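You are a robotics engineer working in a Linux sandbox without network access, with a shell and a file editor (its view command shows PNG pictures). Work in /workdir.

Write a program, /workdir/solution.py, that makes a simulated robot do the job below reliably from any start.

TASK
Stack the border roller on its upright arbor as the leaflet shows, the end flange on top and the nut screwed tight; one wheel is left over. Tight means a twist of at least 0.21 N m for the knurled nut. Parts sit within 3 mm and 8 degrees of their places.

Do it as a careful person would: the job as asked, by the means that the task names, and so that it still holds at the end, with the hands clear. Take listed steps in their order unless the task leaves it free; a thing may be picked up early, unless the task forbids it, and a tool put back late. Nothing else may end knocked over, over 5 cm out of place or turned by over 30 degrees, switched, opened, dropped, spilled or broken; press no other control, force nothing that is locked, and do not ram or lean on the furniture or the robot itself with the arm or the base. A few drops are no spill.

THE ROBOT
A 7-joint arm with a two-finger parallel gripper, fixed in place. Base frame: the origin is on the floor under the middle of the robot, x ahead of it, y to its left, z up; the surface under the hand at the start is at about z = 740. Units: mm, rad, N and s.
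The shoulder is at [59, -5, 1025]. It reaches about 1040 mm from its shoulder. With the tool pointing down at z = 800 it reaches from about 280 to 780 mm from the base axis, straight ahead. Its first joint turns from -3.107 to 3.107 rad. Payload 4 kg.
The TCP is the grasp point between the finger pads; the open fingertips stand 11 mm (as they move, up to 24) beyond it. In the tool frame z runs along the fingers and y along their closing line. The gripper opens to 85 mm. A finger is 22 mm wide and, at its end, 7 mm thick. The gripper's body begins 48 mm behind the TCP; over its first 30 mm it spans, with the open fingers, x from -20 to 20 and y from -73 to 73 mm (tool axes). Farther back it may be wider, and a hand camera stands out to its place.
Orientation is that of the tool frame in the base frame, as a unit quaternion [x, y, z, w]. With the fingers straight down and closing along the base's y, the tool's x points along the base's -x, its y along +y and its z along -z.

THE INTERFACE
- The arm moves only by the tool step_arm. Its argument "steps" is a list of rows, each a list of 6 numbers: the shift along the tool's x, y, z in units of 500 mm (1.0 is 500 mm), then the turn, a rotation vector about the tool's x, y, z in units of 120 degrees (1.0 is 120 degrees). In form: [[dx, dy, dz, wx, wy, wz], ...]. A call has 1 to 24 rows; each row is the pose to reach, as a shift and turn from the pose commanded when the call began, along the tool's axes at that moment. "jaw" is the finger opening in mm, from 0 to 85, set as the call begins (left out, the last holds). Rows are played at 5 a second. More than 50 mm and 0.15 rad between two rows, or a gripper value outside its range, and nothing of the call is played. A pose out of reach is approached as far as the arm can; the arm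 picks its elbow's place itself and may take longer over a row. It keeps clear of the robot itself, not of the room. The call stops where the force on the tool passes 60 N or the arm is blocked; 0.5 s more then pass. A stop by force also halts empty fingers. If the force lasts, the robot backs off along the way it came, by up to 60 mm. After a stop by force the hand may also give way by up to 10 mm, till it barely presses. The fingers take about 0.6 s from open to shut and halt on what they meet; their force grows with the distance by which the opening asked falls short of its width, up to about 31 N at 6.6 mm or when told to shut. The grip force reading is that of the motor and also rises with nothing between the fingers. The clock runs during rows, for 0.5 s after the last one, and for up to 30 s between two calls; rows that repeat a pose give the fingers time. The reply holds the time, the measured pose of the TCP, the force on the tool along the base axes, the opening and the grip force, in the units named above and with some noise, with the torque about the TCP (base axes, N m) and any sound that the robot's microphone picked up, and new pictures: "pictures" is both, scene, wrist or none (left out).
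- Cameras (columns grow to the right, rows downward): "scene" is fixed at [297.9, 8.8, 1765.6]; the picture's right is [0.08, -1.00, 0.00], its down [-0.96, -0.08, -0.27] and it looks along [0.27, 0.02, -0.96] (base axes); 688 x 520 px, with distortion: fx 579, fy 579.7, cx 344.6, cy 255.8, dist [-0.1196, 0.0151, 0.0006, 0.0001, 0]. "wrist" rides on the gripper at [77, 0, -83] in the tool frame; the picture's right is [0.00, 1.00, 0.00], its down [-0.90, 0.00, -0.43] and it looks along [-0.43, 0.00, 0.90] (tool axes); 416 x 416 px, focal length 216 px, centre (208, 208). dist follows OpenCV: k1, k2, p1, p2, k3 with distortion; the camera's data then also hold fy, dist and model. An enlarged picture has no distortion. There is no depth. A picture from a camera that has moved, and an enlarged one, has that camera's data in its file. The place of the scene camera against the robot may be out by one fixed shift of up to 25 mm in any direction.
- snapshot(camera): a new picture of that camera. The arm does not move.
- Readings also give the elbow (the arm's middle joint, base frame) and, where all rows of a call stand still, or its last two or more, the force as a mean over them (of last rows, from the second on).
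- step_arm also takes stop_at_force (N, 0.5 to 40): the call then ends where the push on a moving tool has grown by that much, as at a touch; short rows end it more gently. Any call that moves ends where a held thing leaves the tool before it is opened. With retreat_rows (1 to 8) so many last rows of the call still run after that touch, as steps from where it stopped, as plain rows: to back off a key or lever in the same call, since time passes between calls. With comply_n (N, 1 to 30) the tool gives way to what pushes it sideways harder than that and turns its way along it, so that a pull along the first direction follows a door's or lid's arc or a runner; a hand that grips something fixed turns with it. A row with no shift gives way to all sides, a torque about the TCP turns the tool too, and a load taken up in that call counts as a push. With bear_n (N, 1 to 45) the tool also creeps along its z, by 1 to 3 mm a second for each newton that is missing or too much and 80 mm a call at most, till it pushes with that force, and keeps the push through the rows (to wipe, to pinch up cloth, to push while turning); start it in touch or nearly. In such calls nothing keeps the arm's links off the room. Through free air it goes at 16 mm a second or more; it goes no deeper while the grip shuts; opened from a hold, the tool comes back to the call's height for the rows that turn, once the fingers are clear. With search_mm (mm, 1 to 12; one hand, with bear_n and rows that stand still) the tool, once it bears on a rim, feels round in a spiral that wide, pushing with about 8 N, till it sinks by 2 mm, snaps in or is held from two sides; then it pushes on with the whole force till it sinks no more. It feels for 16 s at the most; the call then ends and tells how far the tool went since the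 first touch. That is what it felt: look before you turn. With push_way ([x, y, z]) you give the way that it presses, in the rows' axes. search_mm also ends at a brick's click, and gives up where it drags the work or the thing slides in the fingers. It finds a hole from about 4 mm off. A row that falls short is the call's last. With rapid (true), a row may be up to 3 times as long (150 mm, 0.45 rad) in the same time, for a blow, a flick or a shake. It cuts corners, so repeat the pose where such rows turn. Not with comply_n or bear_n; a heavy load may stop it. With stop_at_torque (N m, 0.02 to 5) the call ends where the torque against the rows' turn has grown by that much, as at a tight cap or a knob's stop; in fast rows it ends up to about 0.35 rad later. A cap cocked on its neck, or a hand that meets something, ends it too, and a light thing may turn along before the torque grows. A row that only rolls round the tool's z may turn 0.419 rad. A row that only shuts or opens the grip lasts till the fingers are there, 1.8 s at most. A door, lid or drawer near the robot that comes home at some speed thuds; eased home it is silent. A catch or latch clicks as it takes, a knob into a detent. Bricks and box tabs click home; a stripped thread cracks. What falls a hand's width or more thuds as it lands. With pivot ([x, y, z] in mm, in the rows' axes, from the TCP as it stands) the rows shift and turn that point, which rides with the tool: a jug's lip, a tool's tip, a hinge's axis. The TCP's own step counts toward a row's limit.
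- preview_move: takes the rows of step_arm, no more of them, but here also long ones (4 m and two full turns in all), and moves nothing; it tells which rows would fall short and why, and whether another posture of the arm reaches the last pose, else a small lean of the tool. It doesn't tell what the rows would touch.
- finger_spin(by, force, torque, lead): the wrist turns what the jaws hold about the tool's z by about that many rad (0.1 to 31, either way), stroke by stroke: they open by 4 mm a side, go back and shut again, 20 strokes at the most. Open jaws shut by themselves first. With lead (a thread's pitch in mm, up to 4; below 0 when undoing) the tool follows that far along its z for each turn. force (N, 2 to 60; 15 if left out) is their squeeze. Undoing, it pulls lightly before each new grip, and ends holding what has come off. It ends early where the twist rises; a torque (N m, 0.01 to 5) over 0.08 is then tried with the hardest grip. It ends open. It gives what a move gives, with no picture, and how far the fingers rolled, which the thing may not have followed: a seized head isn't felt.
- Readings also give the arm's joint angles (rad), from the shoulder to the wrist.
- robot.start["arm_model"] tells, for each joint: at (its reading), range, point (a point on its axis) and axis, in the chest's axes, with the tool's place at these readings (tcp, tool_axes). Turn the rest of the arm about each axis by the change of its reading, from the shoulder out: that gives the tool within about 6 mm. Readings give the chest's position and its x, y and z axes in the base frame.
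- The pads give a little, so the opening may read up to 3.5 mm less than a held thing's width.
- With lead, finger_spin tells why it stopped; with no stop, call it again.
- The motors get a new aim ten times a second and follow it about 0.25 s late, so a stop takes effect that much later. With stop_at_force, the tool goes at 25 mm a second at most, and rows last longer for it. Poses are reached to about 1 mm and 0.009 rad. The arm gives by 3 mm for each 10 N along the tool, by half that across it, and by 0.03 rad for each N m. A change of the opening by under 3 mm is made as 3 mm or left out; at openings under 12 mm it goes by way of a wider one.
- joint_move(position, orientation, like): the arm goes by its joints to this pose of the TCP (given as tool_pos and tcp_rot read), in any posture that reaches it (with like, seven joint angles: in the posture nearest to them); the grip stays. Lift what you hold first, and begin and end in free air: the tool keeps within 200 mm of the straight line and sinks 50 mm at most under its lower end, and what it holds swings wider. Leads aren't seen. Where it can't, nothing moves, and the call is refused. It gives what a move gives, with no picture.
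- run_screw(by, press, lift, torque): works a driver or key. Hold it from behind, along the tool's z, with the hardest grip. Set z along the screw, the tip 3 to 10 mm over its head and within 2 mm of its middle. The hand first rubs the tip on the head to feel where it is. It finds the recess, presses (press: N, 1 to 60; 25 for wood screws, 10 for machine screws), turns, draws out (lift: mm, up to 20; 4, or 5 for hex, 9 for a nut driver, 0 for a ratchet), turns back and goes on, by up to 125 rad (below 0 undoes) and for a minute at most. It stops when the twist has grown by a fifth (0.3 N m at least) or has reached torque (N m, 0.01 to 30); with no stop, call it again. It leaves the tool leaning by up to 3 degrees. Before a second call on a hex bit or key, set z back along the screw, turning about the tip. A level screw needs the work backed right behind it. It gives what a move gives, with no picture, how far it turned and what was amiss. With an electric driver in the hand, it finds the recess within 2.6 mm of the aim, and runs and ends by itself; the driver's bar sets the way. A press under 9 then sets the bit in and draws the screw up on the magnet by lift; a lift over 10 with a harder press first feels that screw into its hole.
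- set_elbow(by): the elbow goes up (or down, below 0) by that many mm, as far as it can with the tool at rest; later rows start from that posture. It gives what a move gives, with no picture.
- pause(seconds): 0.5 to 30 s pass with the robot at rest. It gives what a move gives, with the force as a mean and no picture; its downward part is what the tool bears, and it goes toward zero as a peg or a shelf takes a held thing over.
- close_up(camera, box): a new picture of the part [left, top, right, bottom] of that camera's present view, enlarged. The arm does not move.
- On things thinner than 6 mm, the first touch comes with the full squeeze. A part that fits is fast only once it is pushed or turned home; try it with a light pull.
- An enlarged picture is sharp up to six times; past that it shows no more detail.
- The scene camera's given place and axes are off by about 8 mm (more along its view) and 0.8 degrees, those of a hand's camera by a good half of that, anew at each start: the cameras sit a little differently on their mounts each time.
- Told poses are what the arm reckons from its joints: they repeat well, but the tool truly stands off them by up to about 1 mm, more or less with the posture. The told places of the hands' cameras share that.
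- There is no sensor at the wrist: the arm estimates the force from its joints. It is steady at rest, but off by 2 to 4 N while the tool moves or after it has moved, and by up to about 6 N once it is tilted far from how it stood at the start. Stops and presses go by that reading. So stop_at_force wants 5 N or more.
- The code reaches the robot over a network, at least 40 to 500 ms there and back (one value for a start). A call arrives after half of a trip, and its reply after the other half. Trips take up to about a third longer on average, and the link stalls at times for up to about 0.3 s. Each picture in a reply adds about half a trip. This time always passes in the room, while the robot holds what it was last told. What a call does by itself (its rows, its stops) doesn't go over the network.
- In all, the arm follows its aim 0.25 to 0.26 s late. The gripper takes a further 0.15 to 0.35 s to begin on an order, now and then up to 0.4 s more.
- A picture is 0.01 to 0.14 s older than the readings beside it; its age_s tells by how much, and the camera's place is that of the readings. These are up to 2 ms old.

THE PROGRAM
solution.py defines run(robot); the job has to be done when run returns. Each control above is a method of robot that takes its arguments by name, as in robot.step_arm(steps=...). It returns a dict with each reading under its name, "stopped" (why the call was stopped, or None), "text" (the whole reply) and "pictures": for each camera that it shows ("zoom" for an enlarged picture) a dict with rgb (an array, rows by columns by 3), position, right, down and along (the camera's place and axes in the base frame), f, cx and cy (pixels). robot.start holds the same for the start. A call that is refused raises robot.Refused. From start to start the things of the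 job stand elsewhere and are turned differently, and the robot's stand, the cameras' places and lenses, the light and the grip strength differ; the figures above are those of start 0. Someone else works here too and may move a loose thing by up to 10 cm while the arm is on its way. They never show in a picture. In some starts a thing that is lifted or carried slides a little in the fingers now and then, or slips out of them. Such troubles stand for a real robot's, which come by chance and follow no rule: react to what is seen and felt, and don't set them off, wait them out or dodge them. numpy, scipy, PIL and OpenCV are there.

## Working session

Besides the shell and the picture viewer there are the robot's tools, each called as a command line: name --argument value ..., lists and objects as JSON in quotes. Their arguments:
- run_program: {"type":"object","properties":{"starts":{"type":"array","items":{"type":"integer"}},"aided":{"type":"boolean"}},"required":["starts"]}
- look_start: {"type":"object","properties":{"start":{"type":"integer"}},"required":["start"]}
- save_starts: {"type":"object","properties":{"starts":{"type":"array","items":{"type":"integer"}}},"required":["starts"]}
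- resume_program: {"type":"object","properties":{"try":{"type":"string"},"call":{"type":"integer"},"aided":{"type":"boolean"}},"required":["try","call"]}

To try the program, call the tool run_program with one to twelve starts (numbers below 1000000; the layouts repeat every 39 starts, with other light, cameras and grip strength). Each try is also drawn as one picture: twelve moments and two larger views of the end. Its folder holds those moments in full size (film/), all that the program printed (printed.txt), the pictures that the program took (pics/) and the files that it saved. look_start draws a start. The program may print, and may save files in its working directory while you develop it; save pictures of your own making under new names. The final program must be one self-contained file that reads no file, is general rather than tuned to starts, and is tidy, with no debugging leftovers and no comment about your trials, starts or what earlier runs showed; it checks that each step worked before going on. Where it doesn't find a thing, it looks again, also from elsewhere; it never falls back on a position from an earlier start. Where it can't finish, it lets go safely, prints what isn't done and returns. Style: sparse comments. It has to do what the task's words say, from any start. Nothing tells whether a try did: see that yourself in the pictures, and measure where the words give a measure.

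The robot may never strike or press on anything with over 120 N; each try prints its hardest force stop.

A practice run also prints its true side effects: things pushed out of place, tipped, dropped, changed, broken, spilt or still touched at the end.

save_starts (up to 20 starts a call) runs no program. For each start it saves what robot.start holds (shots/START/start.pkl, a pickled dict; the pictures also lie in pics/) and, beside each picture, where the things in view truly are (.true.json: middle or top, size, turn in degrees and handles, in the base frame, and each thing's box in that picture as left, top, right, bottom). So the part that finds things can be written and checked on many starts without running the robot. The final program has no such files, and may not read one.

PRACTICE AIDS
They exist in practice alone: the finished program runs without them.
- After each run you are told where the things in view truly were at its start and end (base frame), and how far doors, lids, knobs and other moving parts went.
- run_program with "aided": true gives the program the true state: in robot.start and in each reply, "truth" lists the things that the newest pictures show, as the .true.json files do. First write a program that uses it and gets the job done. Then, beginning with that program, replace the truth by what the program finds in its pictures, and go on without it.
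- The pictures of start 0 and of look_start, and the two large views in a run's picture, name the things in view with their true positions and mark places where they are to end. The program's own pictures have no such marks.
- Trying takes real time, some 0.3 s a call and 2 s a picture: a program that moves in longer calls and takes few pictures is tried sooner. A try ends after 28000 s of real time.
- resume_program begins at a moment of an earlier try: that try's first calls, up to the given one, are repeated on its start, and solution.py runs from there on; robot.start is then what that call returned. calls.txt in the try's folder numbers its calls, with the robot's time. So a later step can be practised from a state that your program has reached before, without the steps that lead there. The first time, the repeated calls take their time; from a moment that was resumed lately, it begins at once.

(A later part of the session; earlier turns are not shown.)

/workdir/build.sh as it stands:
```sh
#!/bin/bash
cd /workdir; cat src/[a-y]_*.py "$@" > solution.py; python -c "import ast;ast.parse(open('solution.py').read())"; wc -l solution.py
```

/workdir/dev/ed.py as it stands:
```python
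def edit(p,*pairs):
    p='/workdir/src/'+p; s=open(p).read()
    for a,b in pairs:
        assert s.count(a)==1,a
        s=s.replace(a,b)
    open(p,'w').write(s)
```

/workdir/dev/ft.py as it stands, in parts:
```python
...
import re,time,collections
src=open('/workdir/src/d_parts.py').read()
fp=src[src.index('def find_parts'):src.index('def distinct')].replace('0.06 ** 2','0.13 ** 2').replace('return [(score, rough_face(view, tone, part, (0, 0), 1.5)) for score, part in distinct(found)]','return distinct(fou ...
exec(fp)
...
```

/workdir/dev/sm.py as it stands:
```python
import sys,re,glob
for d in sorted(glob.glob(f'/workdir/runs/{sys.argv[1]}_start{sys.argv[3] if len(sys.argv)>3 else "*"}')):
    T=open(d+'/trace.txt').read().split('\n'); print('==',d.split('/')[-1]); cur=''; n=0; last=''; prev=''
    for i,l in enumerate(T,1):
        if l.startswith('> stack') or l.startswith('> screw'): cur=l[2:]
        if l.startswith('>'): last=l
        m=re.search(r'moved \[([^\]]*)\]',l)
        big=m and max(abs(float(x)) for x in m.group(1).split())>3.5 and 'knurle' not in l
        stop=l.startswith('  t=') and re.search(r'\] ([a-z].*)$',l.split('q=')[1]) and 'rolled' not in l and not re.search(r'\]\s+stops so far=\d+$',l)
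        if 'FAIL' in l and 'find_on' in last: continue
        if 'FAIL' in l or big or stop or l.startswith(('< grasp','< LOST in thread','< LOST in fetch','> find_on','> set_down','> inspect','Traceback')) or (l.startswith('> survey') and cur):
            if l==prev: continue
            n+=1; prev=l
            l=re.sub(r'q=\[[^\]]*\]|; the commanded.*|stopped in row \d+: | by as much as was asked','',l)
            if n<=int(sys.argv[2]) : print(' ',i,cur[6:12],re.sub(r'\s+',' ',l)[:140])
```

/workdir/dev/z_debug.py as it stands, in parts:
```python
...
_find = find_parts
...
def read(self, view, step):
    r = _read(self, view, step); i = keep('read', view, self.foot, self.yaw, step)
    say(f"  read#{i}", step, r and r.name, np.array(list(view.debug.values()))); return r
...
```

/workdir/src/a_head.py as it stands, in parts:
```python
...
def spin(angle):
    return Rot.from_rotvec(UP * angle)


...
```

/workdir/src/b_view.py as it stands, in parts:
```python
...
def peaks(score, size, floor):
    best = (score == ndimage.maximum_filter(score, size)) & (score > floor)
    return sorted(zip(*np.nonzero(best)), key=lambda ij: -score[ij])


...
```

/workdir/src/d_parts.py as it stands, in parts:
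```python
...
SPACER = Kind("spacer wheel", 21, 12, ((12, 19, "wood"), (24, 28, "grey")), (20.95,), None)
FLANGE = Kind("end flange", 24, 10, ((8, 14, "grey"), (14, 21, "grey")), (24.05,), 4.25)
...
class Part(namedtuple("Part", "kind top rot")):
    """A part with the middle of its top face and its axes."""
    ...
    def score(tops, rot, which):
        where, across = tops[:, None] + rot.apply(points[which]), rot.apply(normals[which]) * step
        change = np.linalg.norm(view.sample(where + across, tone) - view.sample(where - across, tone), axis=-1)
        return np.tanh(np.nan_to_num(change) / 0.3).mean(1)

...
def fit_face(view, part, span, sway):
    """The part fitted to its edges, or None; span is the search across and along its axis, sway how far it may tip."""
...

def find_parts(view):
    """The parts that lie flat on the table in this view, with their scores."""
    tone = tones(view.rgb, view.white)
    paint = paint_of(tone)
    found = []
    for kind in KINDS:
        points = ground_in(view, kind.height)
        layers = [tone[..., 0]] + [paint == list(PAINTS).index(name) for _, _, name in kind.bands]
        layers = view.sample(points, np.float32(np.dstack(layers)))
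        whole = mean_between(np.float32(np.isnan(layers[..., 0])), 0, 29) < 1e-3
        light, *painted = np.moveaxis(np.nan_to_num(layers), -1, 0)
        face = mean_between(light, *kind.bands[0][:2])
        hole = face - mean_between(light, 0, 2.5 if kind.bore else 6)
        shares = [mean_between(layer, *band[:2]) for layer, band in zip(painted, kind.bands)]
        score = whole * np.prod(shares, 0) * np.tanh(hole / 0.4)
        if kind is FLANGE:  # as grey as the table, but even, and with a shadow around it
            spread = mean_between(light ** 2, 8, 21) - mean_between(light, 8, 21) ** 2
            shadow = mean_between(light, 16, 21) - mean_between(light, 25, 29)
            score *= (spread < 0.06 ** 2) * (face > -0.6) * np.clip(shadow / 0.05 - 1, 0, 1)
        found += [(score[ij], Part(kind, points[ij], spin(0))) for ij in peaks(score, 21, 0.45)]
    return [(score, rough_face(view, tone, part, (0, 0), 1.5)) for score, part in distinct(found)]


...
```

```bash
cd /workdir/dev; python - <<'E'
from ed import edit
edit('d_parts.py',('0.06 ** 2','0.13 ** 2'),
('''        found += [(score[ij], Part(kind, points[ij], spin(0))) for ij in peaks(score, 21, 0.45)]
''','''        for ij in peaks(score, 21, 0.45):
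            part = Part(kind, points[ij], spin(0))
            if kind not in (SPACER, FLANGE) or fit_face(view, part, (2, 0), 0.003):
                found.append((score[ij], part))
'''))
s=open('z_debug.py').read()
s=s.replace('''def find_parts(view):
    r = _find(view); i''','''def find_parts(view):
    global fit_face
    f = fit_face; fit_face = _fit
    try: r = _find(view)
    finally: fit_face = f
    i''')
open('z_debug.py','w').write(s)
E
cd ..; ./build.sh dev/z_debug.py
```

```text
1419 solution.py
```

run_program --starts '[20,21,22,23,24,25,26,27,28,29]'

```text
start 20: the program ran to its end; ended at 3027 s after 1192 calls; force stops 0; side effects: roller wheel3 on the floor; picture: runs/024_start20/film.png
truly, at the start (base frame, mm): stripe wheel middle [191.0, -546.0, 746.0], turned -39.0 degrees; zigzag wheel middle [547.0, -551.0, 751.0], turned 168.0 degrees; spacer wheel middle [116.0, -714.0, 746.0], turned -171.0 degrees; diamond wheel middle [266.0, -342.0, 755.0], turned -41.0 degrees; spacer wheel middle [644.0, -325.0, 746.0], turned -22.0 degrees; zigzag wheel middle [31.0, -568.0, 751.0], turned -164.0 degrees; stripe wheel middle [441.0, -468.0, 746.0], turned -5.0 degrees; end flange middle [271.0, -503.0, 745.0], turned 100.0 degrees; knurled nut middle [118.0, -504.0, 747.0], turned -175.0 degrees; dot wheel middle [484.0, -378.0, 751.0], turned -130.0 degrees
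truly, at the end (base frame, mm): stripe wheel middle [354.0, -566.0, 786.0], turned -44.0 degrees; zigzag wheel middle [547.0, -551.0, 751.0], turned 168.0 degrees; spacer wheel middle [353.0, -566.0, 821.0], turned -135.0 degrees; spacer wheel middle [644.0, -325.0, 746.0], turned -22.0 degrees; zigzag wheel middle [353.0, -566.0, 804.0], turned -135.0 degrees; stripe wheel middle [441.0, -468.0, 746.0], turned -5.0 degrees; end flange middle [271.0, -503.0, 745.0], turned 100.0 degrees; knurled nut middle [118.0, -504.0, 747.0], turned -175.0 degrees; leaflet middle [592.0, -764.0, 873.0], turned -141.0 degrees
Not done: diamond wheel, spacer wheel, zigzag wheel, stripe wheel, end flange, knurled nut; no diamond wheel could be picked up

start 21: the program ran to its end; ended at 631 s after 289 calls; force stops 0; side effects: none; picture: runs/024_start21/film.png
truly, at the start (base frame, mm): stripe wheel middle [518.0, -115.0, 746.0], turned -147.0 degrees; zigzag wheel middle [665.0, 188.0, 751.0], turned 110.0 degrees; spacer wheel middle [681.0, -251.0, 746.0], turned -78.0 degrees; diamond wheel middle [480.0, 18.0, 755.0], turned 141.0 degrees; spacer wheel middle [624.0, 377.0, 746.0], turned 16.0 degrees; zigzag wheel middle [433.0, -221.0, 751.0], turned 109.0 degrees; stripe wheel middle [751.0, -21.0, 746.0], turned 37.0 degrees; end flange middle [608.0, -149.0, 745.0], turned -152.0 degrees; knurled nut middle [484.0, -373.0, 747.0], turned -150.0 degrees
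truly, at the end (base frame, mm): stripe wheel middle [600.0, 0.0, 896.0], turned 178.0 degrees; zigzag wheel middle [600.0, -1.0, 804.0], turned 90.0 degrees; diamond wheel middle [600.0, 0.0, 842.0], turned 179.0 degrees; zigzag wheel middle [600.0, 0.0, 879.0], turned 89.0 degrees; stripe wheel middle [600.0, 0.0, 786.0], turned -1.0 degrees; end flange middle [600.0, -1.0, 908.0], turned -159.0 degrees; knurled nut middle [600.0, 0.0, 920.0], turned -161.0 degrees; dot wheel middle [560.0, 225.0, 751.0], turned -85.0 degrees; leaflet middle [925.0, -20.0, 873.0], turned -94.0 degrees

start 22: the program ran to its end; ended at 657 s after 291 calls; force stops 0; side effects: none; picture: runs/024_start22/film.png
truly, at the start (base frame, mm): stripe wheel middle [622.0, -127.0, 746.0], turned 156.0 degrees; zigzag wheel middle [747.0, 227.0, 751.0], turned 125.0 degrees; spacer wheel middle [742.0, -322.0, 746.0], turned -19.0 degrees; diamond wheel middle [522.0, 119.0, 755.0], turned 51.0 degrees; spacer wheel middle [457.0, 210.0, 746.0], turned 91.0 degrees; zigzag wheel middle [421.0, -291.0, 751.0], turned 119.0 degrees; stripe wheel middle [687.0, 110.0, 746.0], turned 126.0 degrees; end flange middle [585.0, -281.0, 745.0], turned 67.0 degrees; knurled nut middle [478.0, -41.0, 747.0], turned 108.0 degrees; dot wheel middle [560.0, 225.0, 751.0], turned -85.0 degrees
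truly, at the end (base frame, mm): stripe wheel middle [600.0, 0.0, 896.0], turned 178.0 degrees; zigzag wheel middle [600.0, 0.0, 804.0], turned 89.0 degrees; diamond wheel middle [600.0, 0.0, 842.0], turned 89.0 degrees; zigzag wheel middle [600.0, 0.0, 879.0], turned 89.0 degrees; stripe wheel middle [600.0, 0.0, 786.0], turned 90.0 degrees; end flange middle [599.0, -1.0, 908.0], turned 89.0 degrees; knurled nut middle [600.0, 0.0, 920.0], turned 58.0 degrees; dot wheel middle [560.0, 225.0, 751.0], turned -85.0 degrees; leaflet middle [919.0, 70.0, 873.0], turned -91.0 degrees

start 23: the program ran to its end; ended at 616 s after 289 calls; force stops 0; side effects: none; picture: runs/024_start23/film.png
truly, at the start (base frame, mm): stripe wheel middle [584.0, -113.0, 746.0], turned -9.0 degrees; zigzag wheel middle [790.0, 258.0, 751.0], turned -116.0 degrees; spacer wheel middle [747.0, -227.0, 746.0], turned -99.0 degrees; diamond wheel middle [544.0, 21.0, 755.0], turned 88.0 degrees; spacer wheel middle [581.0, 299.0, 746.0], turned 17.0 degrees; zigzag wheel middle [623.0, -257.0, 751.0], turned -103.0 degrees; stripe wheel middle [702.0, 204.0, 746.0], turned 17.0 degrees; end flange middle [770.0, -75.0, 745.0], turned -4.0 degrees; knurled nut middle [699.0, -164.0, 747.0], turned -38.0 degrees
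truly, at the end (base frame, mm): stripe wheel middle [650.0, 0.0, 896.0], turned -2.0 degrees; zigzag wheel middle [650.0, 0.0, 879.0], turned -92.0 degrees; diamond wheel middle [650.0, 0.0, 842.0], turned -1.0 degrees; zigzag wheel middle [650.0, 0.0, 804.0], turned -90.0 degrees; stripe wheel middle [650.0, 0.0, 786.0], turned 0.0 degrees; end flange middle [650.0, 0.0, 908.0], turned -29.0 degrees; knurled nut middle [650.0, 0.0, 920.0], turned -75.0 degrees; leaflet middle [955.0, 28.0, 873.0], turned -85.0 degrees; dot wheel middle [610.0, 225.0, 751.0], turned -85.0 degrees

start 24: the program ran to its end; ended at 641 s after 296 calls; force stops 0; side effects: none; picture: runs/024_start24/film.png
truly, at the start (base frame, mm): stripe wheel middle [624.0, -48.0, 746.0], turned 22.0 degrees; zigzag wheel middle [748.0, 286.0, 751.0], turned 178.0 degrees; spacer wheel middle [737.0, -215.0, 746.0], turned -37.0 degrees; diamond wheel middle [570.0, 113.0, 755.0], turned 60.0 degrees; spacer wheel middle [782.0, 423.0, 746.0], turned 30.0 degrees; zigzag wheel middle [639.0, -288.0, 751.0], turned -139.0 degrees; stripe wheel middle [767.0, 132.0, 746.0], turned -122.0 degrees; end flange middle [662.0, -160.0, 745.0], turned -169.0 degrees; knurled nut middle [587.0, -169.0, 747.0], turned 139.0 degrees
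truly, at the end (base frame, mm): stripe wheel middle [700.0, 50.0, 786.0], turned 0.0 degrees; zigzag wheel middle [700.0, 50.0, 804.0], turned -179.0 degrees; diamond wheel middle [700.0, 50.0, 842.0], turned 90.0 degrees; zigzag wheel middle [700.0, 50.0, 879.0], turned -92.0 degrees; stripe wheel middle [700.0, 50.0, 896.0], turned -92.0 degrees; end flange middle [701.0, 50.0, 908.0], turned -160.0 degrees; knurled nut middle [700.0, 50.0, 920.0], turned 93.0 degrees; leaflet middle [951.0, -38.0, 873.0], turned -88.0 degrees; dot wheel middle [660.0, 275.0, 751.0], turned -85.0 degrees

start 25: the program ran to its end; ended at 860 s after 371 calls; force stops 0; side effects: none; picture: runs/024_start25/film.png
truly, at the start (base frame, mm): stripe wheel middle [420.0, -22.0, 746.0], turned 85.0 degrees; zigzag wheel middle [744.0, 321.0, 751.0], turned -23.0 degrees; spacer wheel middle [737.0, 20.0, 746.0], turned 160.0 degrees; diamond wheel middle [442.0, 170.0, 755.0], turned -150.0 degrees; spacer wheel middle [467.0, 381.0, 746.0], turned -162.0 degrees; zigzag wheel middle [432.0, -147.0, 751.0], turned -143.0 degrees; stripe wheel middle [647.0, 274.0, 746.0], turned 145.0 degrees; end flange middle [740.0, 105.0, 745.0], turned -9.0 degrees; knurled nut middle [651.0, -210.0, 747.0], turned -9.0 degrees
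truly, at the end (base frame, mm): stripe wheel middle [600.0, 50.0, 896.0], turned -2.0 degrees; zigzag wheel middle [600.0, 50.0, 804.0], turned -90.0 degrees; diamond wheel middle [600.0, 50.0, 842.0], turned -90.0 degrees; zigzag wheel middle [600.0, 50.0, 879.0], turned 178.0 degrees; stripe wheel middle [600.0, 50.0, 786.0], turned 180.0 degrees; end flange middle [601.0, 49.0, 908.0], turned 22.0 degrees; knurled nut middle [600.0, 50.0, 920.0], turned -37.0 degrees; leaflet middle [906.0, 47.0, 873.0], turned -84.0 degrees; dot wheel middle [560.0, 275.0, 751.0], turned -85.0 degrees

start 26: the program ran to its end; ended at 992 s after 478 calls; force stops 0; side effects: none; picture: runs/024_start26/film.png
truly, at the start (base frame, mm): stripe wheel middle [526.0, -117.0, 746.0], turned -109.0 degrees; zigzag wheel middle [642.0, 209.0, 751.0], turned -92.0 degrees; spacer wheel middle [616.0, -188.0, 746.0], turned -5.0 degrees; diamond wheel middle [529.0, 116.0, 755.0], turned -50.0 degrees; spacer wheel middle [428.0, 183.0, 746.0], turned 89.0 degrees; zigzag wheel middle [433.0, -116.0, 751.0], turned -64.0 degrees; stripe wheel middle [714.0, 60.0, 746.0], turned -20.0 degrees; end flange middle [579.0, -329.0, 745.0], turned 161.0 degrees; knurled nut middle [524.0, 14.0, 747.0], turned 37.0 degrees; dot wheel middle [560.0, 225.0, 751.0], turned -85.0 degrees
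truly, at the end (base frame, mm): stripe wheel middle [600.0, 0.0, 896.0], turned 178.0 degrees; zigzag wheel middle [600.0, 0.0, 804.0], turned -89.0 degrees; diamond wheel middle [600.0, 0.0, 842.0], turned -1.0 degrees; zigzag wheel middle [600.0, 0.0, 879.0], turned 0.0 degrees; stripe wheel middle [600.0, 0.0, 786.0], turned 0.0 degrees; end flange middle [600.0, -1.0, 908.0], turned -163.0 degrees; knurled nut middle [600.0, 0.0, 920.0], turned -52.0 degrees; dot wheel middle [560.0, 225.0, 751.0], turned -85.0 degrees; leaflet middle [904.0, -101.0, 873.0], turned -84.0 degrees

start 27: the program ran to its end; ended at 486 s after 335 calls; force stops 0; side effects: none; picture: runs/024_start27/film.png
truly, at the start (base frame, mm): stripe wheel middle [667.0, -159.0, 746.0], turned -24.0 degrees; zigzag wheel middle [749.0, 249.0, 751.0], turned -126.0 degrees; spacer wheel middle [729.0, -370.0, 746.0], turned -78.0 degrees; diamond wheel middle [540.0, 72.0, 755.0], turned -129.0 degrees; spacer wheel middle [528.0, 240.0, 746.0], turned 148.0 degrees; zigzag wheel middle [529.0, -160.0, 751.0], turned 95.0 degrees; stripe wheel middle [769.0, 117.0, 746.0], turned 148.0 degrees; end flange middle [764.0, -43.0, 745.0], turned 35.0 degrees; knurled nut middle [542.0, -80.0, 747.0], turned 58.0 degrees
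truly, at the end (base frame, mm): stripe wheel middle [700.0, 0.0, 786.0], turned 1.0 degrees; zigzag wheel middle [700.0, 0.0, 804.0], turned 179.0 degrees; diamond wheel middle [700.0, 0.0, 842.0], turned -89.0 degrees; zigzag wheel middle [700.0, 0.0, 879.0], turned 91.0 degrees; stripe wheel middle [700.0, 0.0, 897.0], turned 179.0 degrees; end flange middle [764.0, -43.0, 745.0], turned 35.0 degrees; knurled nut middle [542.0, -80.0, 747.0], turned 58.0 degrees; dot wheel middle [660.0, 225.0, 751.0], turned -85.0 degrees
Not done: end flange, knurled nut; no end flange could be picked up

start 28: the program ran to its end; ended at 753 s after 317 calls; force stops 0; side effects: none; picture: runs/024_start28/film.png
truly, at the start (base frame, mm): stripe wheel middle [482.0, -195.0, 746.0], turned -172.0 degrees; zigzag wheel middle [724.0, 218.0, 751.0], turned -72.0 degrees; spacer wheel middle [672.0, -252.0, 746.0], turned -175.0 degrees; diamond wheel middle [436.0, 38.0, 755.0], turned -60.0 degrees; spacer wheel middle [607.0, 252.0, 746.0], turned -22.0 degrees; zigzag wheel middle [521.0, -355.0, 751.0], turned -55.0 degrees; stripe wheel middle [644.0, 70.0, 746.0], turned 105.0 degrees; end flange middle [656.0, -168.0, 745.0], turned -113.0 degrees; knurled nut middle [680.0, -81.0, 747.0], turned -89.0 degrees
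truly, at the end (base frame, mm): stripe wheel middle [600.0, -50.0, 786.0], turned -89.0 degrees; zigzag wheel middle [600.0, -50.0, 804.0], turned -90.0 degrees; spacer wheel middle [600.0, -50.0, 821.0], turned 180.0 degrees; diamond wheel middle [600.0, -50.0, 842.0], turned 0.0 degrees; spacer wheel middle [600.0, -50.0, 862.0], turned -91.0 degrees; zigzag wheel middle [600.0, -50.0, 879.0], turned -1.0 degrees; stripe wheel middle [600.0, -50.0, 897.0], turned 179.0 degrees; end flange middle [600.0, -50.0, 908.0], turned -160.0 degrees; knurled nut middle [600.0, -50.0, 920.0], turned -155.0 degrees; leaflet middle [887.0, -117.0, 873.0], turned -105.0 degrees; dot wheel middle [560.0, 175.0, 751.0], turned -85.0 degrees

start 29: the program ran to its end; ended at 1286 s after 518 calls; force stops 0; side effects: none; picture: runs/024_start29/film.png
truly, at the start (base frame, mm): stripe wheel middle [623.0, 321.0, 746.0], turned 123.0 degrees; zigzag wheel middle [263.0, 720.0, 751.0], turned -61.0 degrees; spacer wheel middle [637.0, 229.0, 746.0], turned -26.0 degrees; diamond wheel middle [311.0, 483.0, 755.0], turned 163.0 degrees; spacer wheel middle [183.0, 571.0, 746.0], turned 80.0 degrees; zigzag wheel middle [470.0, 230.0, 751.0], turned -149.0 degrees; stripe wheel middle [428.0, 641.0, 746.0], turned 61.0 degrees; end flange middle [573.0, 460.0, 745.0], turned 121.0 degrees; knurled nut middle [382.0, 252.0, 747.0], turned -170.0 degrees
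truly, at the end (base frame, mm): stripe wheel middle [424.0, 495.0, 897.0], turned 136.0 degrees; zigzag wheel middle [424.0, 495.0, 804.0], turned -135.0 degrees; diamond wheel middle [424.0, 495.0, 842.0], turned 136.0 degrees; zigzag wheel middle [424.0, 495.0, 879.0], turned -44.0 degrees; stripe wheel middle [424.0, 495.0, 786.0], turned 45.0 degrees; end flange middle [424.0, 496.0, 908.0], turned 118.0 degrees; knurled nut middle [425.0, 495.0, 921.0], turned 11.0 degrees; leaflet middle [527.0, 778.0, 873.0], turned -44.0 degrees; dot wheel middle [237.0, 626.0, 751.0], turned -40.0 degrees
Not done: knurled nut; the nut does not come tight
```

```bash
cd /workdir; python dev/sm.py 024 8 2[1-8]; python dev/sm.py 024 14 29;  python dev/sm.py 024 12 20; grep "rolled" runs/024_start29/trace.txt | sed 's/the twist at the wrist rose to the torque asked for/T/; s/fingers rolled=//; s/strokes=/s/; s/q=\[[^]]*\]//' | cut -c1-130
```

```text
== 024_start21
  395 knurle  t=409.2 [601.4 -0.3 955.7] w=31.5 F=[0.7 0.6 1.6] the force on the tool changed
  397 knurle  t=415.2 [599.3 -0.4 947.3] w=31.5 F=[ 0.7 -0.4 -1.5] it sank and bears again, or is held from two sides
== 024_start22
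== 024_start23
== 024_start24
  278 zigzag  fit#73 OK zigzag [700.1 47.98 992.81] yaw 4.0 tilt 1.7 moved [-0.15 -0.6 -3.8 ] [1. 1. 1.]
== 024_start25
  272 spacer  t=347.7 [590.9 49.5 916.3] w=41.9 F=[-1.5 3.1 1. ] the force on the tool changed
  275 spacer  t=350.8 [591.4 49.6 915.1] w=41.9 F=[-1.3 3.5 -0.3] the force on the tool changed
  278 spacer  t=353.9 [591.6 49.8 915.9] w=41.9 F=[-0.7 3.5 1.3] the force on the tool changed
  281 spacer  t=357.3 [591.6 49.8 912.2] w=41.9 F=[-0.8 1.9 -0.3] the force on the tool changed
  284 spacer  t=360.5 [591.5 50. 910. ] w=41.9 F=[-0.1 3.9 0. ] the force on the tool changed
  400 end fl  fit#98 FAIL end fl [735.31 108.62 792.92] yaw 1.7 tilt 21.8 moved [-3.75 4.86 -1.87] [1. 0.31 1. ]
  401 end fl  fit#99 FAIL end fl [751.57 118.3 801.8 ] yaw -0.4 tilt 9.2 moved [12.52 14.55 7.01] [1. 0.33 1. ]
  402 end fl < LOST in thread
== 024_start26
  166 spacer  fit#48 OK spacer [595.71 1.16 985.69] yaw -0.5 tilt 2.6 moved [-4.19 0.96 -0.46] [1. 0.98 1. ]
  247 spacer  t=268.5 [ 669.2 66.1 1043.7] w=0.0 F=[-1.9 -0.7 1.2] the held thing left the tool
  250 spacer < LOST in thread
  255 spacer > find_on_arbor spacer wheel
  282 spacer > survey
  303 spacer > inspect 
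  343 spacer  t=384.1 [679.7 27.6 984.7] w=0.0 F=[0.5 0.2 0.1] the held thing left the tool
  345 spacer < LOST in thread
== 024_start27
  341 end fl > survey
== 024_start28
  283 zigzag < grasp False
== 024_start29
  330 stripe  t=350.3 [572.3 358.8 925.8] w=0.0 F=[-2.9 0.8 0.3] the held thing left the tool
  331 stripe < LOST in thread
  336 stripe > survey
  353 stripe > inspect 
  465 knurle  t=495.1 [421.6 437.3 993.8] w=0.0 F=[ 0.3 3.2 -0.7] the held thing left the tool
  467 knurle < LOST in thread
  472 knurle > find_on_arbor knurled nut
  488 knurle > survey
  505 knurle > inspect 
  530 knurle  fit#131 FAIL knurle [350.65 362.19 755. ] yaw -0.0 tilt 0.4 moved [0.99 1.79 0. ] [1. 0.44 1. ]
  533 knurle < grasp False
  534 knurle > survey
  551 knurle > inspect 
  566 knurle  fit#141 FAIL knurle [347.97 360.16 753.26] yaw 5.5 tilt 34.4 moved [ 0.31 -0.63 -2.38] [1. 0.23 0.58]
== 024_start20
  131 zigzag  fit#39 OK zigzag [ 197.35 -569.68 796.75] yaw 14.1 tilt 1.7 moved [ -0.24 0.03 -10.44] [1. 1. 1.]
  185 spacer  t=221.6 [ 345.5 -561.1 909.3] w=42.0 F=[-0.7 1.9 -1.4] the force on the tool changed
  188 spacer  t=224.5 [ 345.7 -561.3 909.4] w=42.0 F=[-0.9 2.2 -2.2] the force on the tool changed
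  191 spacer  t=227.5 [ 345.6 -561. 903. ] w=42.0 F=[-1.6 2.4 -7. ] the force on the tool changed
  227 diamon  t=272.7 [ 468.7 -608.1 1169.8] w=39.6 F=[-1.6 1.7 -1.3] the held thing left the tool
  230 diamon < LOST in thread
  235 diamon > survey
  276 diamon > inspect 
  401 diamon > survey
  443 diamon > inspect 
  564 diamon > survey
  606 diamon > inspect 
  t=796.3 [423.7 495.4 948.7] w=26.4 F=[-1.   0.1  1.4]   12.008 s5
  t=857.4 [424.1 494.7 947.6] w=25.6 F=[-1.2  2.7  0.1]   12.008 s5
  t=910.5 [423.5 495.6 949.5] w=25.6 F=[-2.9  1.4  0.3]   12.008 s5
  t=963.5 [423.2 495.2 947.7] w=27.2 F=[-0.6  1.8  0.6]   12.008 s5
  t=1016.8 [424.1 495.1 948. ] w=26.0 F=[-4.3  0.5  2.1]   12.008 s5
  t=1070.2 [422.9 495.5 947.9] w=26.0 F=[-3.1  1.3  0. ]   12.008 s5
  t=1123.6 [424.  495.6 947.9] w=26.0 F=[-3.   1.3  0. ]   12.008 s5
  t=1177.1 [423.1 494.6 947.9] w=25.6 F=[-0.4  0.5  1.2]   12.008 s5
  t=1230.2 [423.9 494.7 947.8] w=25.6 F=[-1.5  1.9  0.4]   12.008 s5
  t=1283.3 [424.4 494.5 947.9] w=25.6 F=[-1.8  1.4  0.1]   12.008 s5
```

```bash
cd /workdir; f(){ sed -n "$2" runs/024_start$1/trace.txt | sed 's/q=\[[^]]*\]//; s/; the commanded.*//' | grep -v "swing to" | cut -c1-170; echo; }; f 29 '519,533p;563,660p' | grep -v "^> \(glance\|bring\|free\)"
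```

```text
  t=553.7 [247.5 387.2 888.9] w=85.2 F=[-1.5  0.8  0.7]  
  pose#[126, 127, 128, 129] [347.75 362.18 760.  ] 0.40 NONE knurle [347.33 360.83 755.28] yaw 5.5 tilt 34.5 [344.23 363.73 749.1 ]
  parts ['knurle [347.75 362.18 755.  ] yaw 0.0 tilt 0.0', 'dot wh [234.86 626.87 762.  ] yaw -40.0 tilt 0.0']
> fetch knurled nut
> grasp grip cost 0.02 az 48 tilt 0 knurle [347.75 362.18 755.  ] yaw 0.0 tilt 0.0
  t=558.0 [247.4 387.2 889.2] w=48.4 F=[-1.3  0.8  0.9]  
  t=562.1 [348.2 361.6 896.6] w=48.4 F=[-1.   0.3 -0.8]  
  find#130 [('knu', 0.87, 350, 360)]
  t=563.7 [349.7 360.  806.7] w=48.4 F=[-0.1  1.   1.8]  
  fit#131 FAIL knurle [350.65 362.19 755.  ] yaw -0.0 tilt 0.4 moved [0.99 1.79 0.  ] [1.   0.44 1.  ]
  t=564.6 [350.  359.9 807.3] w=48.4 F=[-0.3  0.9  1.5]  
  t=565.9 [347.4 362.3 897.7] w=48.4 F=[-2.   1.3  0.4]  
< grasp False
  t=605.0 [248.6 386.3 929. ] w=85.2 F=[-2.8 -0.4  0.2]  
  t=605.8 [248.3 386.8 888.5] w=85.2 F=[-3.3 -0.2  0.9]  
  fit#141 FAIL knurle [347.97 360.16 753.26] yaw 5.5 tilt 34.4 moved [ 0.31 -0.63 -2.38] [1.   0.23 0.58]
  pose#[142, 143, 144, 145] [349.05 361.64 760.  ] 0.40 NONE knurle [347.66 360.78 755.64] yaw 5.7 tilt 35.0 [344.41 363.59 749.49]
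  parts ['knurle [349.05 361.64 755.  ] yaw 0.0 tilt 0.0', 'dot wh [235.59 626.87 762.  ] yaw -40.0 tilt 0.0']
> grasp grip cost 1.23 az 24 tilt 0 knurle [349.05 361.64 755.  ] yaw 0.0 tilt 0.0
  t=610.5 [248.2 386.7 888.7] w=48.4 F=[-2.8  1.3  1.3]  
  t=615.7 [349.  361.6 897.9] w=48.4 F=[-0.6  1.   0. ]  
  find#146 []
< grasp False
> survey
  t=617.5 [348.9 361.6 897.7] w=85.2 F=[-0.6  0.8  0.1]  
  t=620.3 [ 445.   174.6 1099.9] w=85.2 F=[-3.5  2.1  0.6]  
  find#147 [('knu', 0.9, 348, 359)]
  find#148 []
  find#149 []
  t=625.5 [ 109.   512.2 1099.4] w=85.2 F=[-0.4  2.  -0.5]  
  find#150 [('dot', 0.91, 235, 627)]
  find#151 [('dot', 0.94, 237, 627), ('knu', 0.76, 347, 363)]
  find#152 []
  t=629.2 [ 312.   377.8 1099.6] w=85.2 F=[-1.9  1.5  0.9]  
  find#153 [('dot', 0.98, 235, 627), ('knu', 0.97, 347, 361)]
  find#154 [('knu', 0.95, 349, 361)]
  find#155 [('knu', 1.0, 348, 362)]
> inspect  
  t=633.8 [325.4 338.2 922.1] w=85.2 F=[0.  0.8 1. ]  
  t=635.1 [325.2 338.4 972.5] w=85.2 F=[-1.3  0.4 -0.1]  
  t=639.7 [318.7 462.1 968.2] w=85.2 F=[-0.9 -0.4  0.3]  
  t=640.7 [319.1 461.8 889.4] w=85.2 F=[-1.1  0.8 -0.1]  
  t=642.2 [319.1 461.2 972.5] w=85.2 F=[-2.1 -0.6 -2.1]  
  t=647.1 [448.9 336.9 969. ] w=85.2 F=[1.1 1.9 0.6]  
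  t=648.1 [449.1 337.6 888.9] w=85.2 F=[0.  3.  1.7]  
  t=649.4 [448.1 337.1 932.2] w=85.2 F=[0.9 0.8 1.3]  
  t=655.7 [247.2 387.  928.8] w=85.2 F=[-1.6  0.3 -0.5]  
  t=656.4 [247.  386.6 888.8] w=85.2 F=[-2.4  0.8  0.6]  
  fit#156 FAIL knurle [347.66 360.15 753.39] yaw 5.8 tilt 35.2 moved [ 0.19 -0.53 -2.17] [1.   0.23 0.58]
  pose#[157, 158, 159, 160] [347.91 361.88 760.  ] 0.41 NONE knurle [347.47 360.68 755.55] yaw 6.0 tilt 35.9 [344.16 363.58 749.48]
  parts ['knurle [347.91 361.88 755.  ] yaw 0.0 tilt 0.0', 'dot wh [234.96 626.92 762.  ] yaw -40.0 tilt 0.0']
> grasp grip cost 2.27 az 72 tilt 0 knurle [347.91 361.88 755.  ] yaw 0.0 tilt 0.0
  t=660.7 [247.4 386.7 889.2] w=48.4 F=[-1.8  1.7  0.3]  
  t=663.7 [348.2 361.7 897.2] w=48.4 F=[-0.5  1.2  1.6]  
  find#161 [('knu', 0.96, 349, 361)]
  t=665.2 [349.6 361.3 806.9] w=48.4 F=[-1.1  1.6  0.5]  
  fit#162 OK knurle [349.86 362.69 755.  ] yaw 0.0 tilt 0.2 moved [0.57 1.37 0.  ] [1.   0.81 1.  ]
  t=667.8 [350.  362.6 767.5] w=48.4 F=[-2.1  0.9  1.5]  
  fit#163 OK knurle [349.9  363.93 755.  ] yaw -0.0 tilt 0.8 moved [0.04 1.23 0.  ] [1.   0.73 1.  ]
  t=669.6 [349.9 362.5 767.6] w=31.6 F=[-1.4  1.2  1.8]  
  t=670.5 [350.1 362.6 812.9] w=31.6 F=[-0.7  1.7 -0.8]  
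> thread knurled nut 181.0
  fit#164 OK knurle [348.92 358.65 794.59] yaw -0.0 tilt 1.1 moved [-1.2  -5.39 -5.72] [1.   0.94 1.  ]
  t=672.2 [349.7 362.2 918.3] w=0.0 F=[-0.8  2.9 -0.1]  stopped in row 4: the held thing left the tool
< LOST in thread
  t=673.0 [349.8 362.4 918.5] w=0.0 F=[-1.1  3.2  0.1]  
> let_go
  t=674.4 [349.8 362.4 918.4] w=48.4 F=[-1.   3.1  0.2]  
> survey
  t=675.5 [349.8 362.4 918.4] w=85.2 F=[-1.   3.2  0.2]  
  t=677.5 [ 444.3  174.6 1099.7] w=85.2 F=[-1.5  2.2 -0.2]  
  find#165 [('knu', 0.92, 347, 363)]
  find#166 []
  find#167 []
  t=682.6 [ 108.8  511.9 1099.6] w=85.2 F=[-0.5  0.7 -0.4]  
  find#168 [('dot', 0.95, 236, 627)]
  find#169 [('dot', 0.95, 236, 627), ('knu', 0.75, 344, 365)]
  find#170 []
  t=686.4 [ 311.7  377.4 1099.5] w=85.2 F=[-0.7  1.3 -0.1]  
  find#171 [('dot', 0.97, 236, 627), ('knu', 0.97, 346, 365)]
  find#172 [('knu', 0.97, 346, 365)]
  find#173 [('knu', 1.0, 347, 364)]
> inspect  
  t=691.1 [324.4 340.2 922.2] w=85.2 F=[-2.1  0.5 -0.7]  
  t=692.5 [324.3 340.4 972.2] w=85.2 F=[-1.   1.3  0.6]  
  t=697.2 [317.2 463.7 968.9] w=85.2 F=[-1.5  0.8 -0.9]  
  t=698.1 [317.  464.  888.8] w=85.2 F=[-2.7  1.7 -1.3]  
  t=699.9 [ 317.4  463.9 1011.5] w=85.2 F=[-1.7  2.1 -1.5]  
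  t=704.8 [447.6 339.7 928.8] w=85.2 F=[0.4 2.  0.6]  
  t=705.7 [447.1 339.8 888.5] w=85.2 F=[0.9 3.1 1.3]  
  t=707.0 [447.  339.3 932.1] w=85.2 F=[1.6 1.  0.7]  
```

```bash
cd /workdir; f(){ sed -n "$2" runs/024_start$1/trace.txt | sed 's/q=\[[^]]*\]//; s/; the commanded.*//' | grep -v "swing to" | cut -c1-150; echo; }; f 29 '661,730p' | grep -v "^> \(glance\|bring\|free\)" | head -48; cd dev; python lg.py 024_start29 126 127 128 131 163 164 181 182 184 186 188 189
```

```text
  t=713.3 [245.7 388.3 929.1] w=85.2 F=[-0.4  0.1  0.9]  
  t=714.0 [246.  388.6 888.8] w=85.2 F=[-2.1 -0.5  0.7]  
  fit#174 FAIL knurle [346.53 363.38 754.06] yaw 6.7 tilt 37.4 moved [ 1.11 -0.48 -1.97] [1.   0.19 0.56]
  pose#[175, 176, 177, 178] [346.51 363.9  760.  ] 0.40 NONE knurle [345.42 363.85 756.03] yaw 6.8 tilt 38.0 [341.94 366.88 750.12]
  parts ['knurle [346.51 363.9  755.  ] yaw 0.0 tilt 0.0', 'dot wh [235.62 627.   762.  ] yaw -40.0 tilt 0.0']
> fetch knurled nut
> grasp grip cost 2.27 az 72 tilt 0 knurle [346.51 363.9  755.  ] yaw 0.0 tilt 0.0
  t=718.2 [245.9 388.3 888.7] w=48.4 F=[-2.2 -0.4  1.3]  
  t=721.2 [346.8 363.9 896.8] w=48.4 F=[-2.9  0.3  0.5]  
  find#179 [('knu', 0.95, 347, 364)]
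  t=722.8 [346.5 364.  806.9] w=48.4 F=[-0.7  1.5  0.3]  
  fit#180 OK knurle [347.61 366.2  755.  ] yaw -0.0 tilt 0.3 moved [0.77 1.88 0.  ] [1.   0.83 1.  ]
  t=725.3 [348.  366.1 767.1] w=48.4 F=[-0.7  0.4  1.5]  
  fit#181 OK knurle [348.08 367.16 755.01] yaw -0.0 tilt 0.9 moved [0.47 0.96 0.01] [1.   0.73 1.  ]
  t=727.1 [348.  366.3 767.2] w=32.0 F=[-0.5  0.1  1.5]  
  t=728.0 [347.3 366.2 813. ] w=32.0 F=[-2.3 -0.4  2. ]  
> thread knurled nut 181.0
  fit#182 OK knurle [346.1  362.33 794.93] yaw -0.0 tilt 1.1 moved [-1.28 -4.72 -5.88] [1.   0.94 1.  ]
  t=730.8 [348.2 366.4 974.4] w=32.0 F=[-1.3  1.8  0.2]  
  t=734.5 [ 427.5  498.4 1007.4] w=32.0 F=[-1.3  1.4 -0.1]  
> line_up 194.3 0.5
  fit#183 OK knurle [424.05 495.4  990.2 ] yaw -26.6 tilt 0.2 moved [-0.39  0.18  0.79] [1. 1. 1.]
  t=736.9 [426.6 498.5 966.4] w=32.0 F=[-0.7  0.2  0.6]  
  fit#184 OK knurle [422.88 495.56 949.05] yaw -26.6 tilt 0.2 moved [-0.24  0.08 -0.15] [1. 1. 1.]
  t=737.8 [428.3 498.4 967.2] w=32.0 F=[-0.1  0.1  0.1]  
  fit#185 OK knurle [424.66 495.2  949.69] yaw -27.1 tilt 0.4 moved [-0.07 -0.33 -0.12] [1. 1. 1.]
  t=738.8 [427.1 498.9 965.7] w=32.0 F=[ 0.6 -0.1  0.9]  
  fit#186 OK knurle [423.76 495.62 948.01] yaw -26.6 tilt 0.2 moved [ 0.45 -0.01 -0.22] [1. 1. 1.]
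  t=741.3 [427.2 498.5 952.3] w=32.0 F=[-2.   2.7 -0.2]  
  fit#187 OK knurle [423.78 495.65 935.19] yaw -26.6 tilt 0.2 moved [-0.11  0.41  0.59] [1.   1.   0.92]
> let_go
  t=742.6 [427.2 498.8 953.8] w=48.0 F=[-2.2  1.6  0.9]  
  fit#188 FAIL knurle [422.2  493.92 926.3 ] yaw 44.9 tilt 0.1 moved [-1.65 -1.6  -9.5 ] [1.   0.12 0.67]
  t=743.5 [427.4 498.5 974.6] w=48.0 F=[-0.7  2.2  0.5]  
> find_on_arbor knurled nut
  t=744.6 [ 427.   498.5 1016.9] w=48.0 F=[-1.   0.5 -1. ]  
  t=745.9 [ 425.4  494.4 1014.2] w=48.0 F=[-1.1  1.7 -0.1]  
  t=746.8 [424.9 493.9 974.1] w=48.0 F=[-2.1  0.7  0.1]  
  fit#189 OK knurle [423.08 494.8  922.82] yaw 44.9 tilt 1.3 moved [ -0.73  -0.77 -10.02] [1.   0.98 0.83]
> screw_nut
  t=748.7 [424.  495.5 947.5] w=48.0 F=[-0.6  1.   3.1]  
  t=796.3 [423.7 495.4 948.7] w=26.4 F=[-1.   0.1  1.4]   fingers rolled=12.008 strokes=5
  fit#190 FAIL knurle [424.13 497.15 926.47] yaw 44.9 tilt 0.1 moved [ 0.27  1.63 -9.12] [1.   0.19 0.53]
> find_on_arbor knurled nut
  t=797.6 [424.  495.  991.3] w=26.0 F=[-1.7  0.8  0.9]  
  t=798.5 [ 423.9  495.2 1016.3] w=26.0 F=[-0.1  1.8  0.5]  
  t=806.4 [ 425.2  494.5 1014.5] w=26.4 F=[-0.3  1.5 -0.1]  
  t=807.4 [425.1 493.8 974.3] w=26.4 F=[-1.8 -0.1  0. ]  
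```

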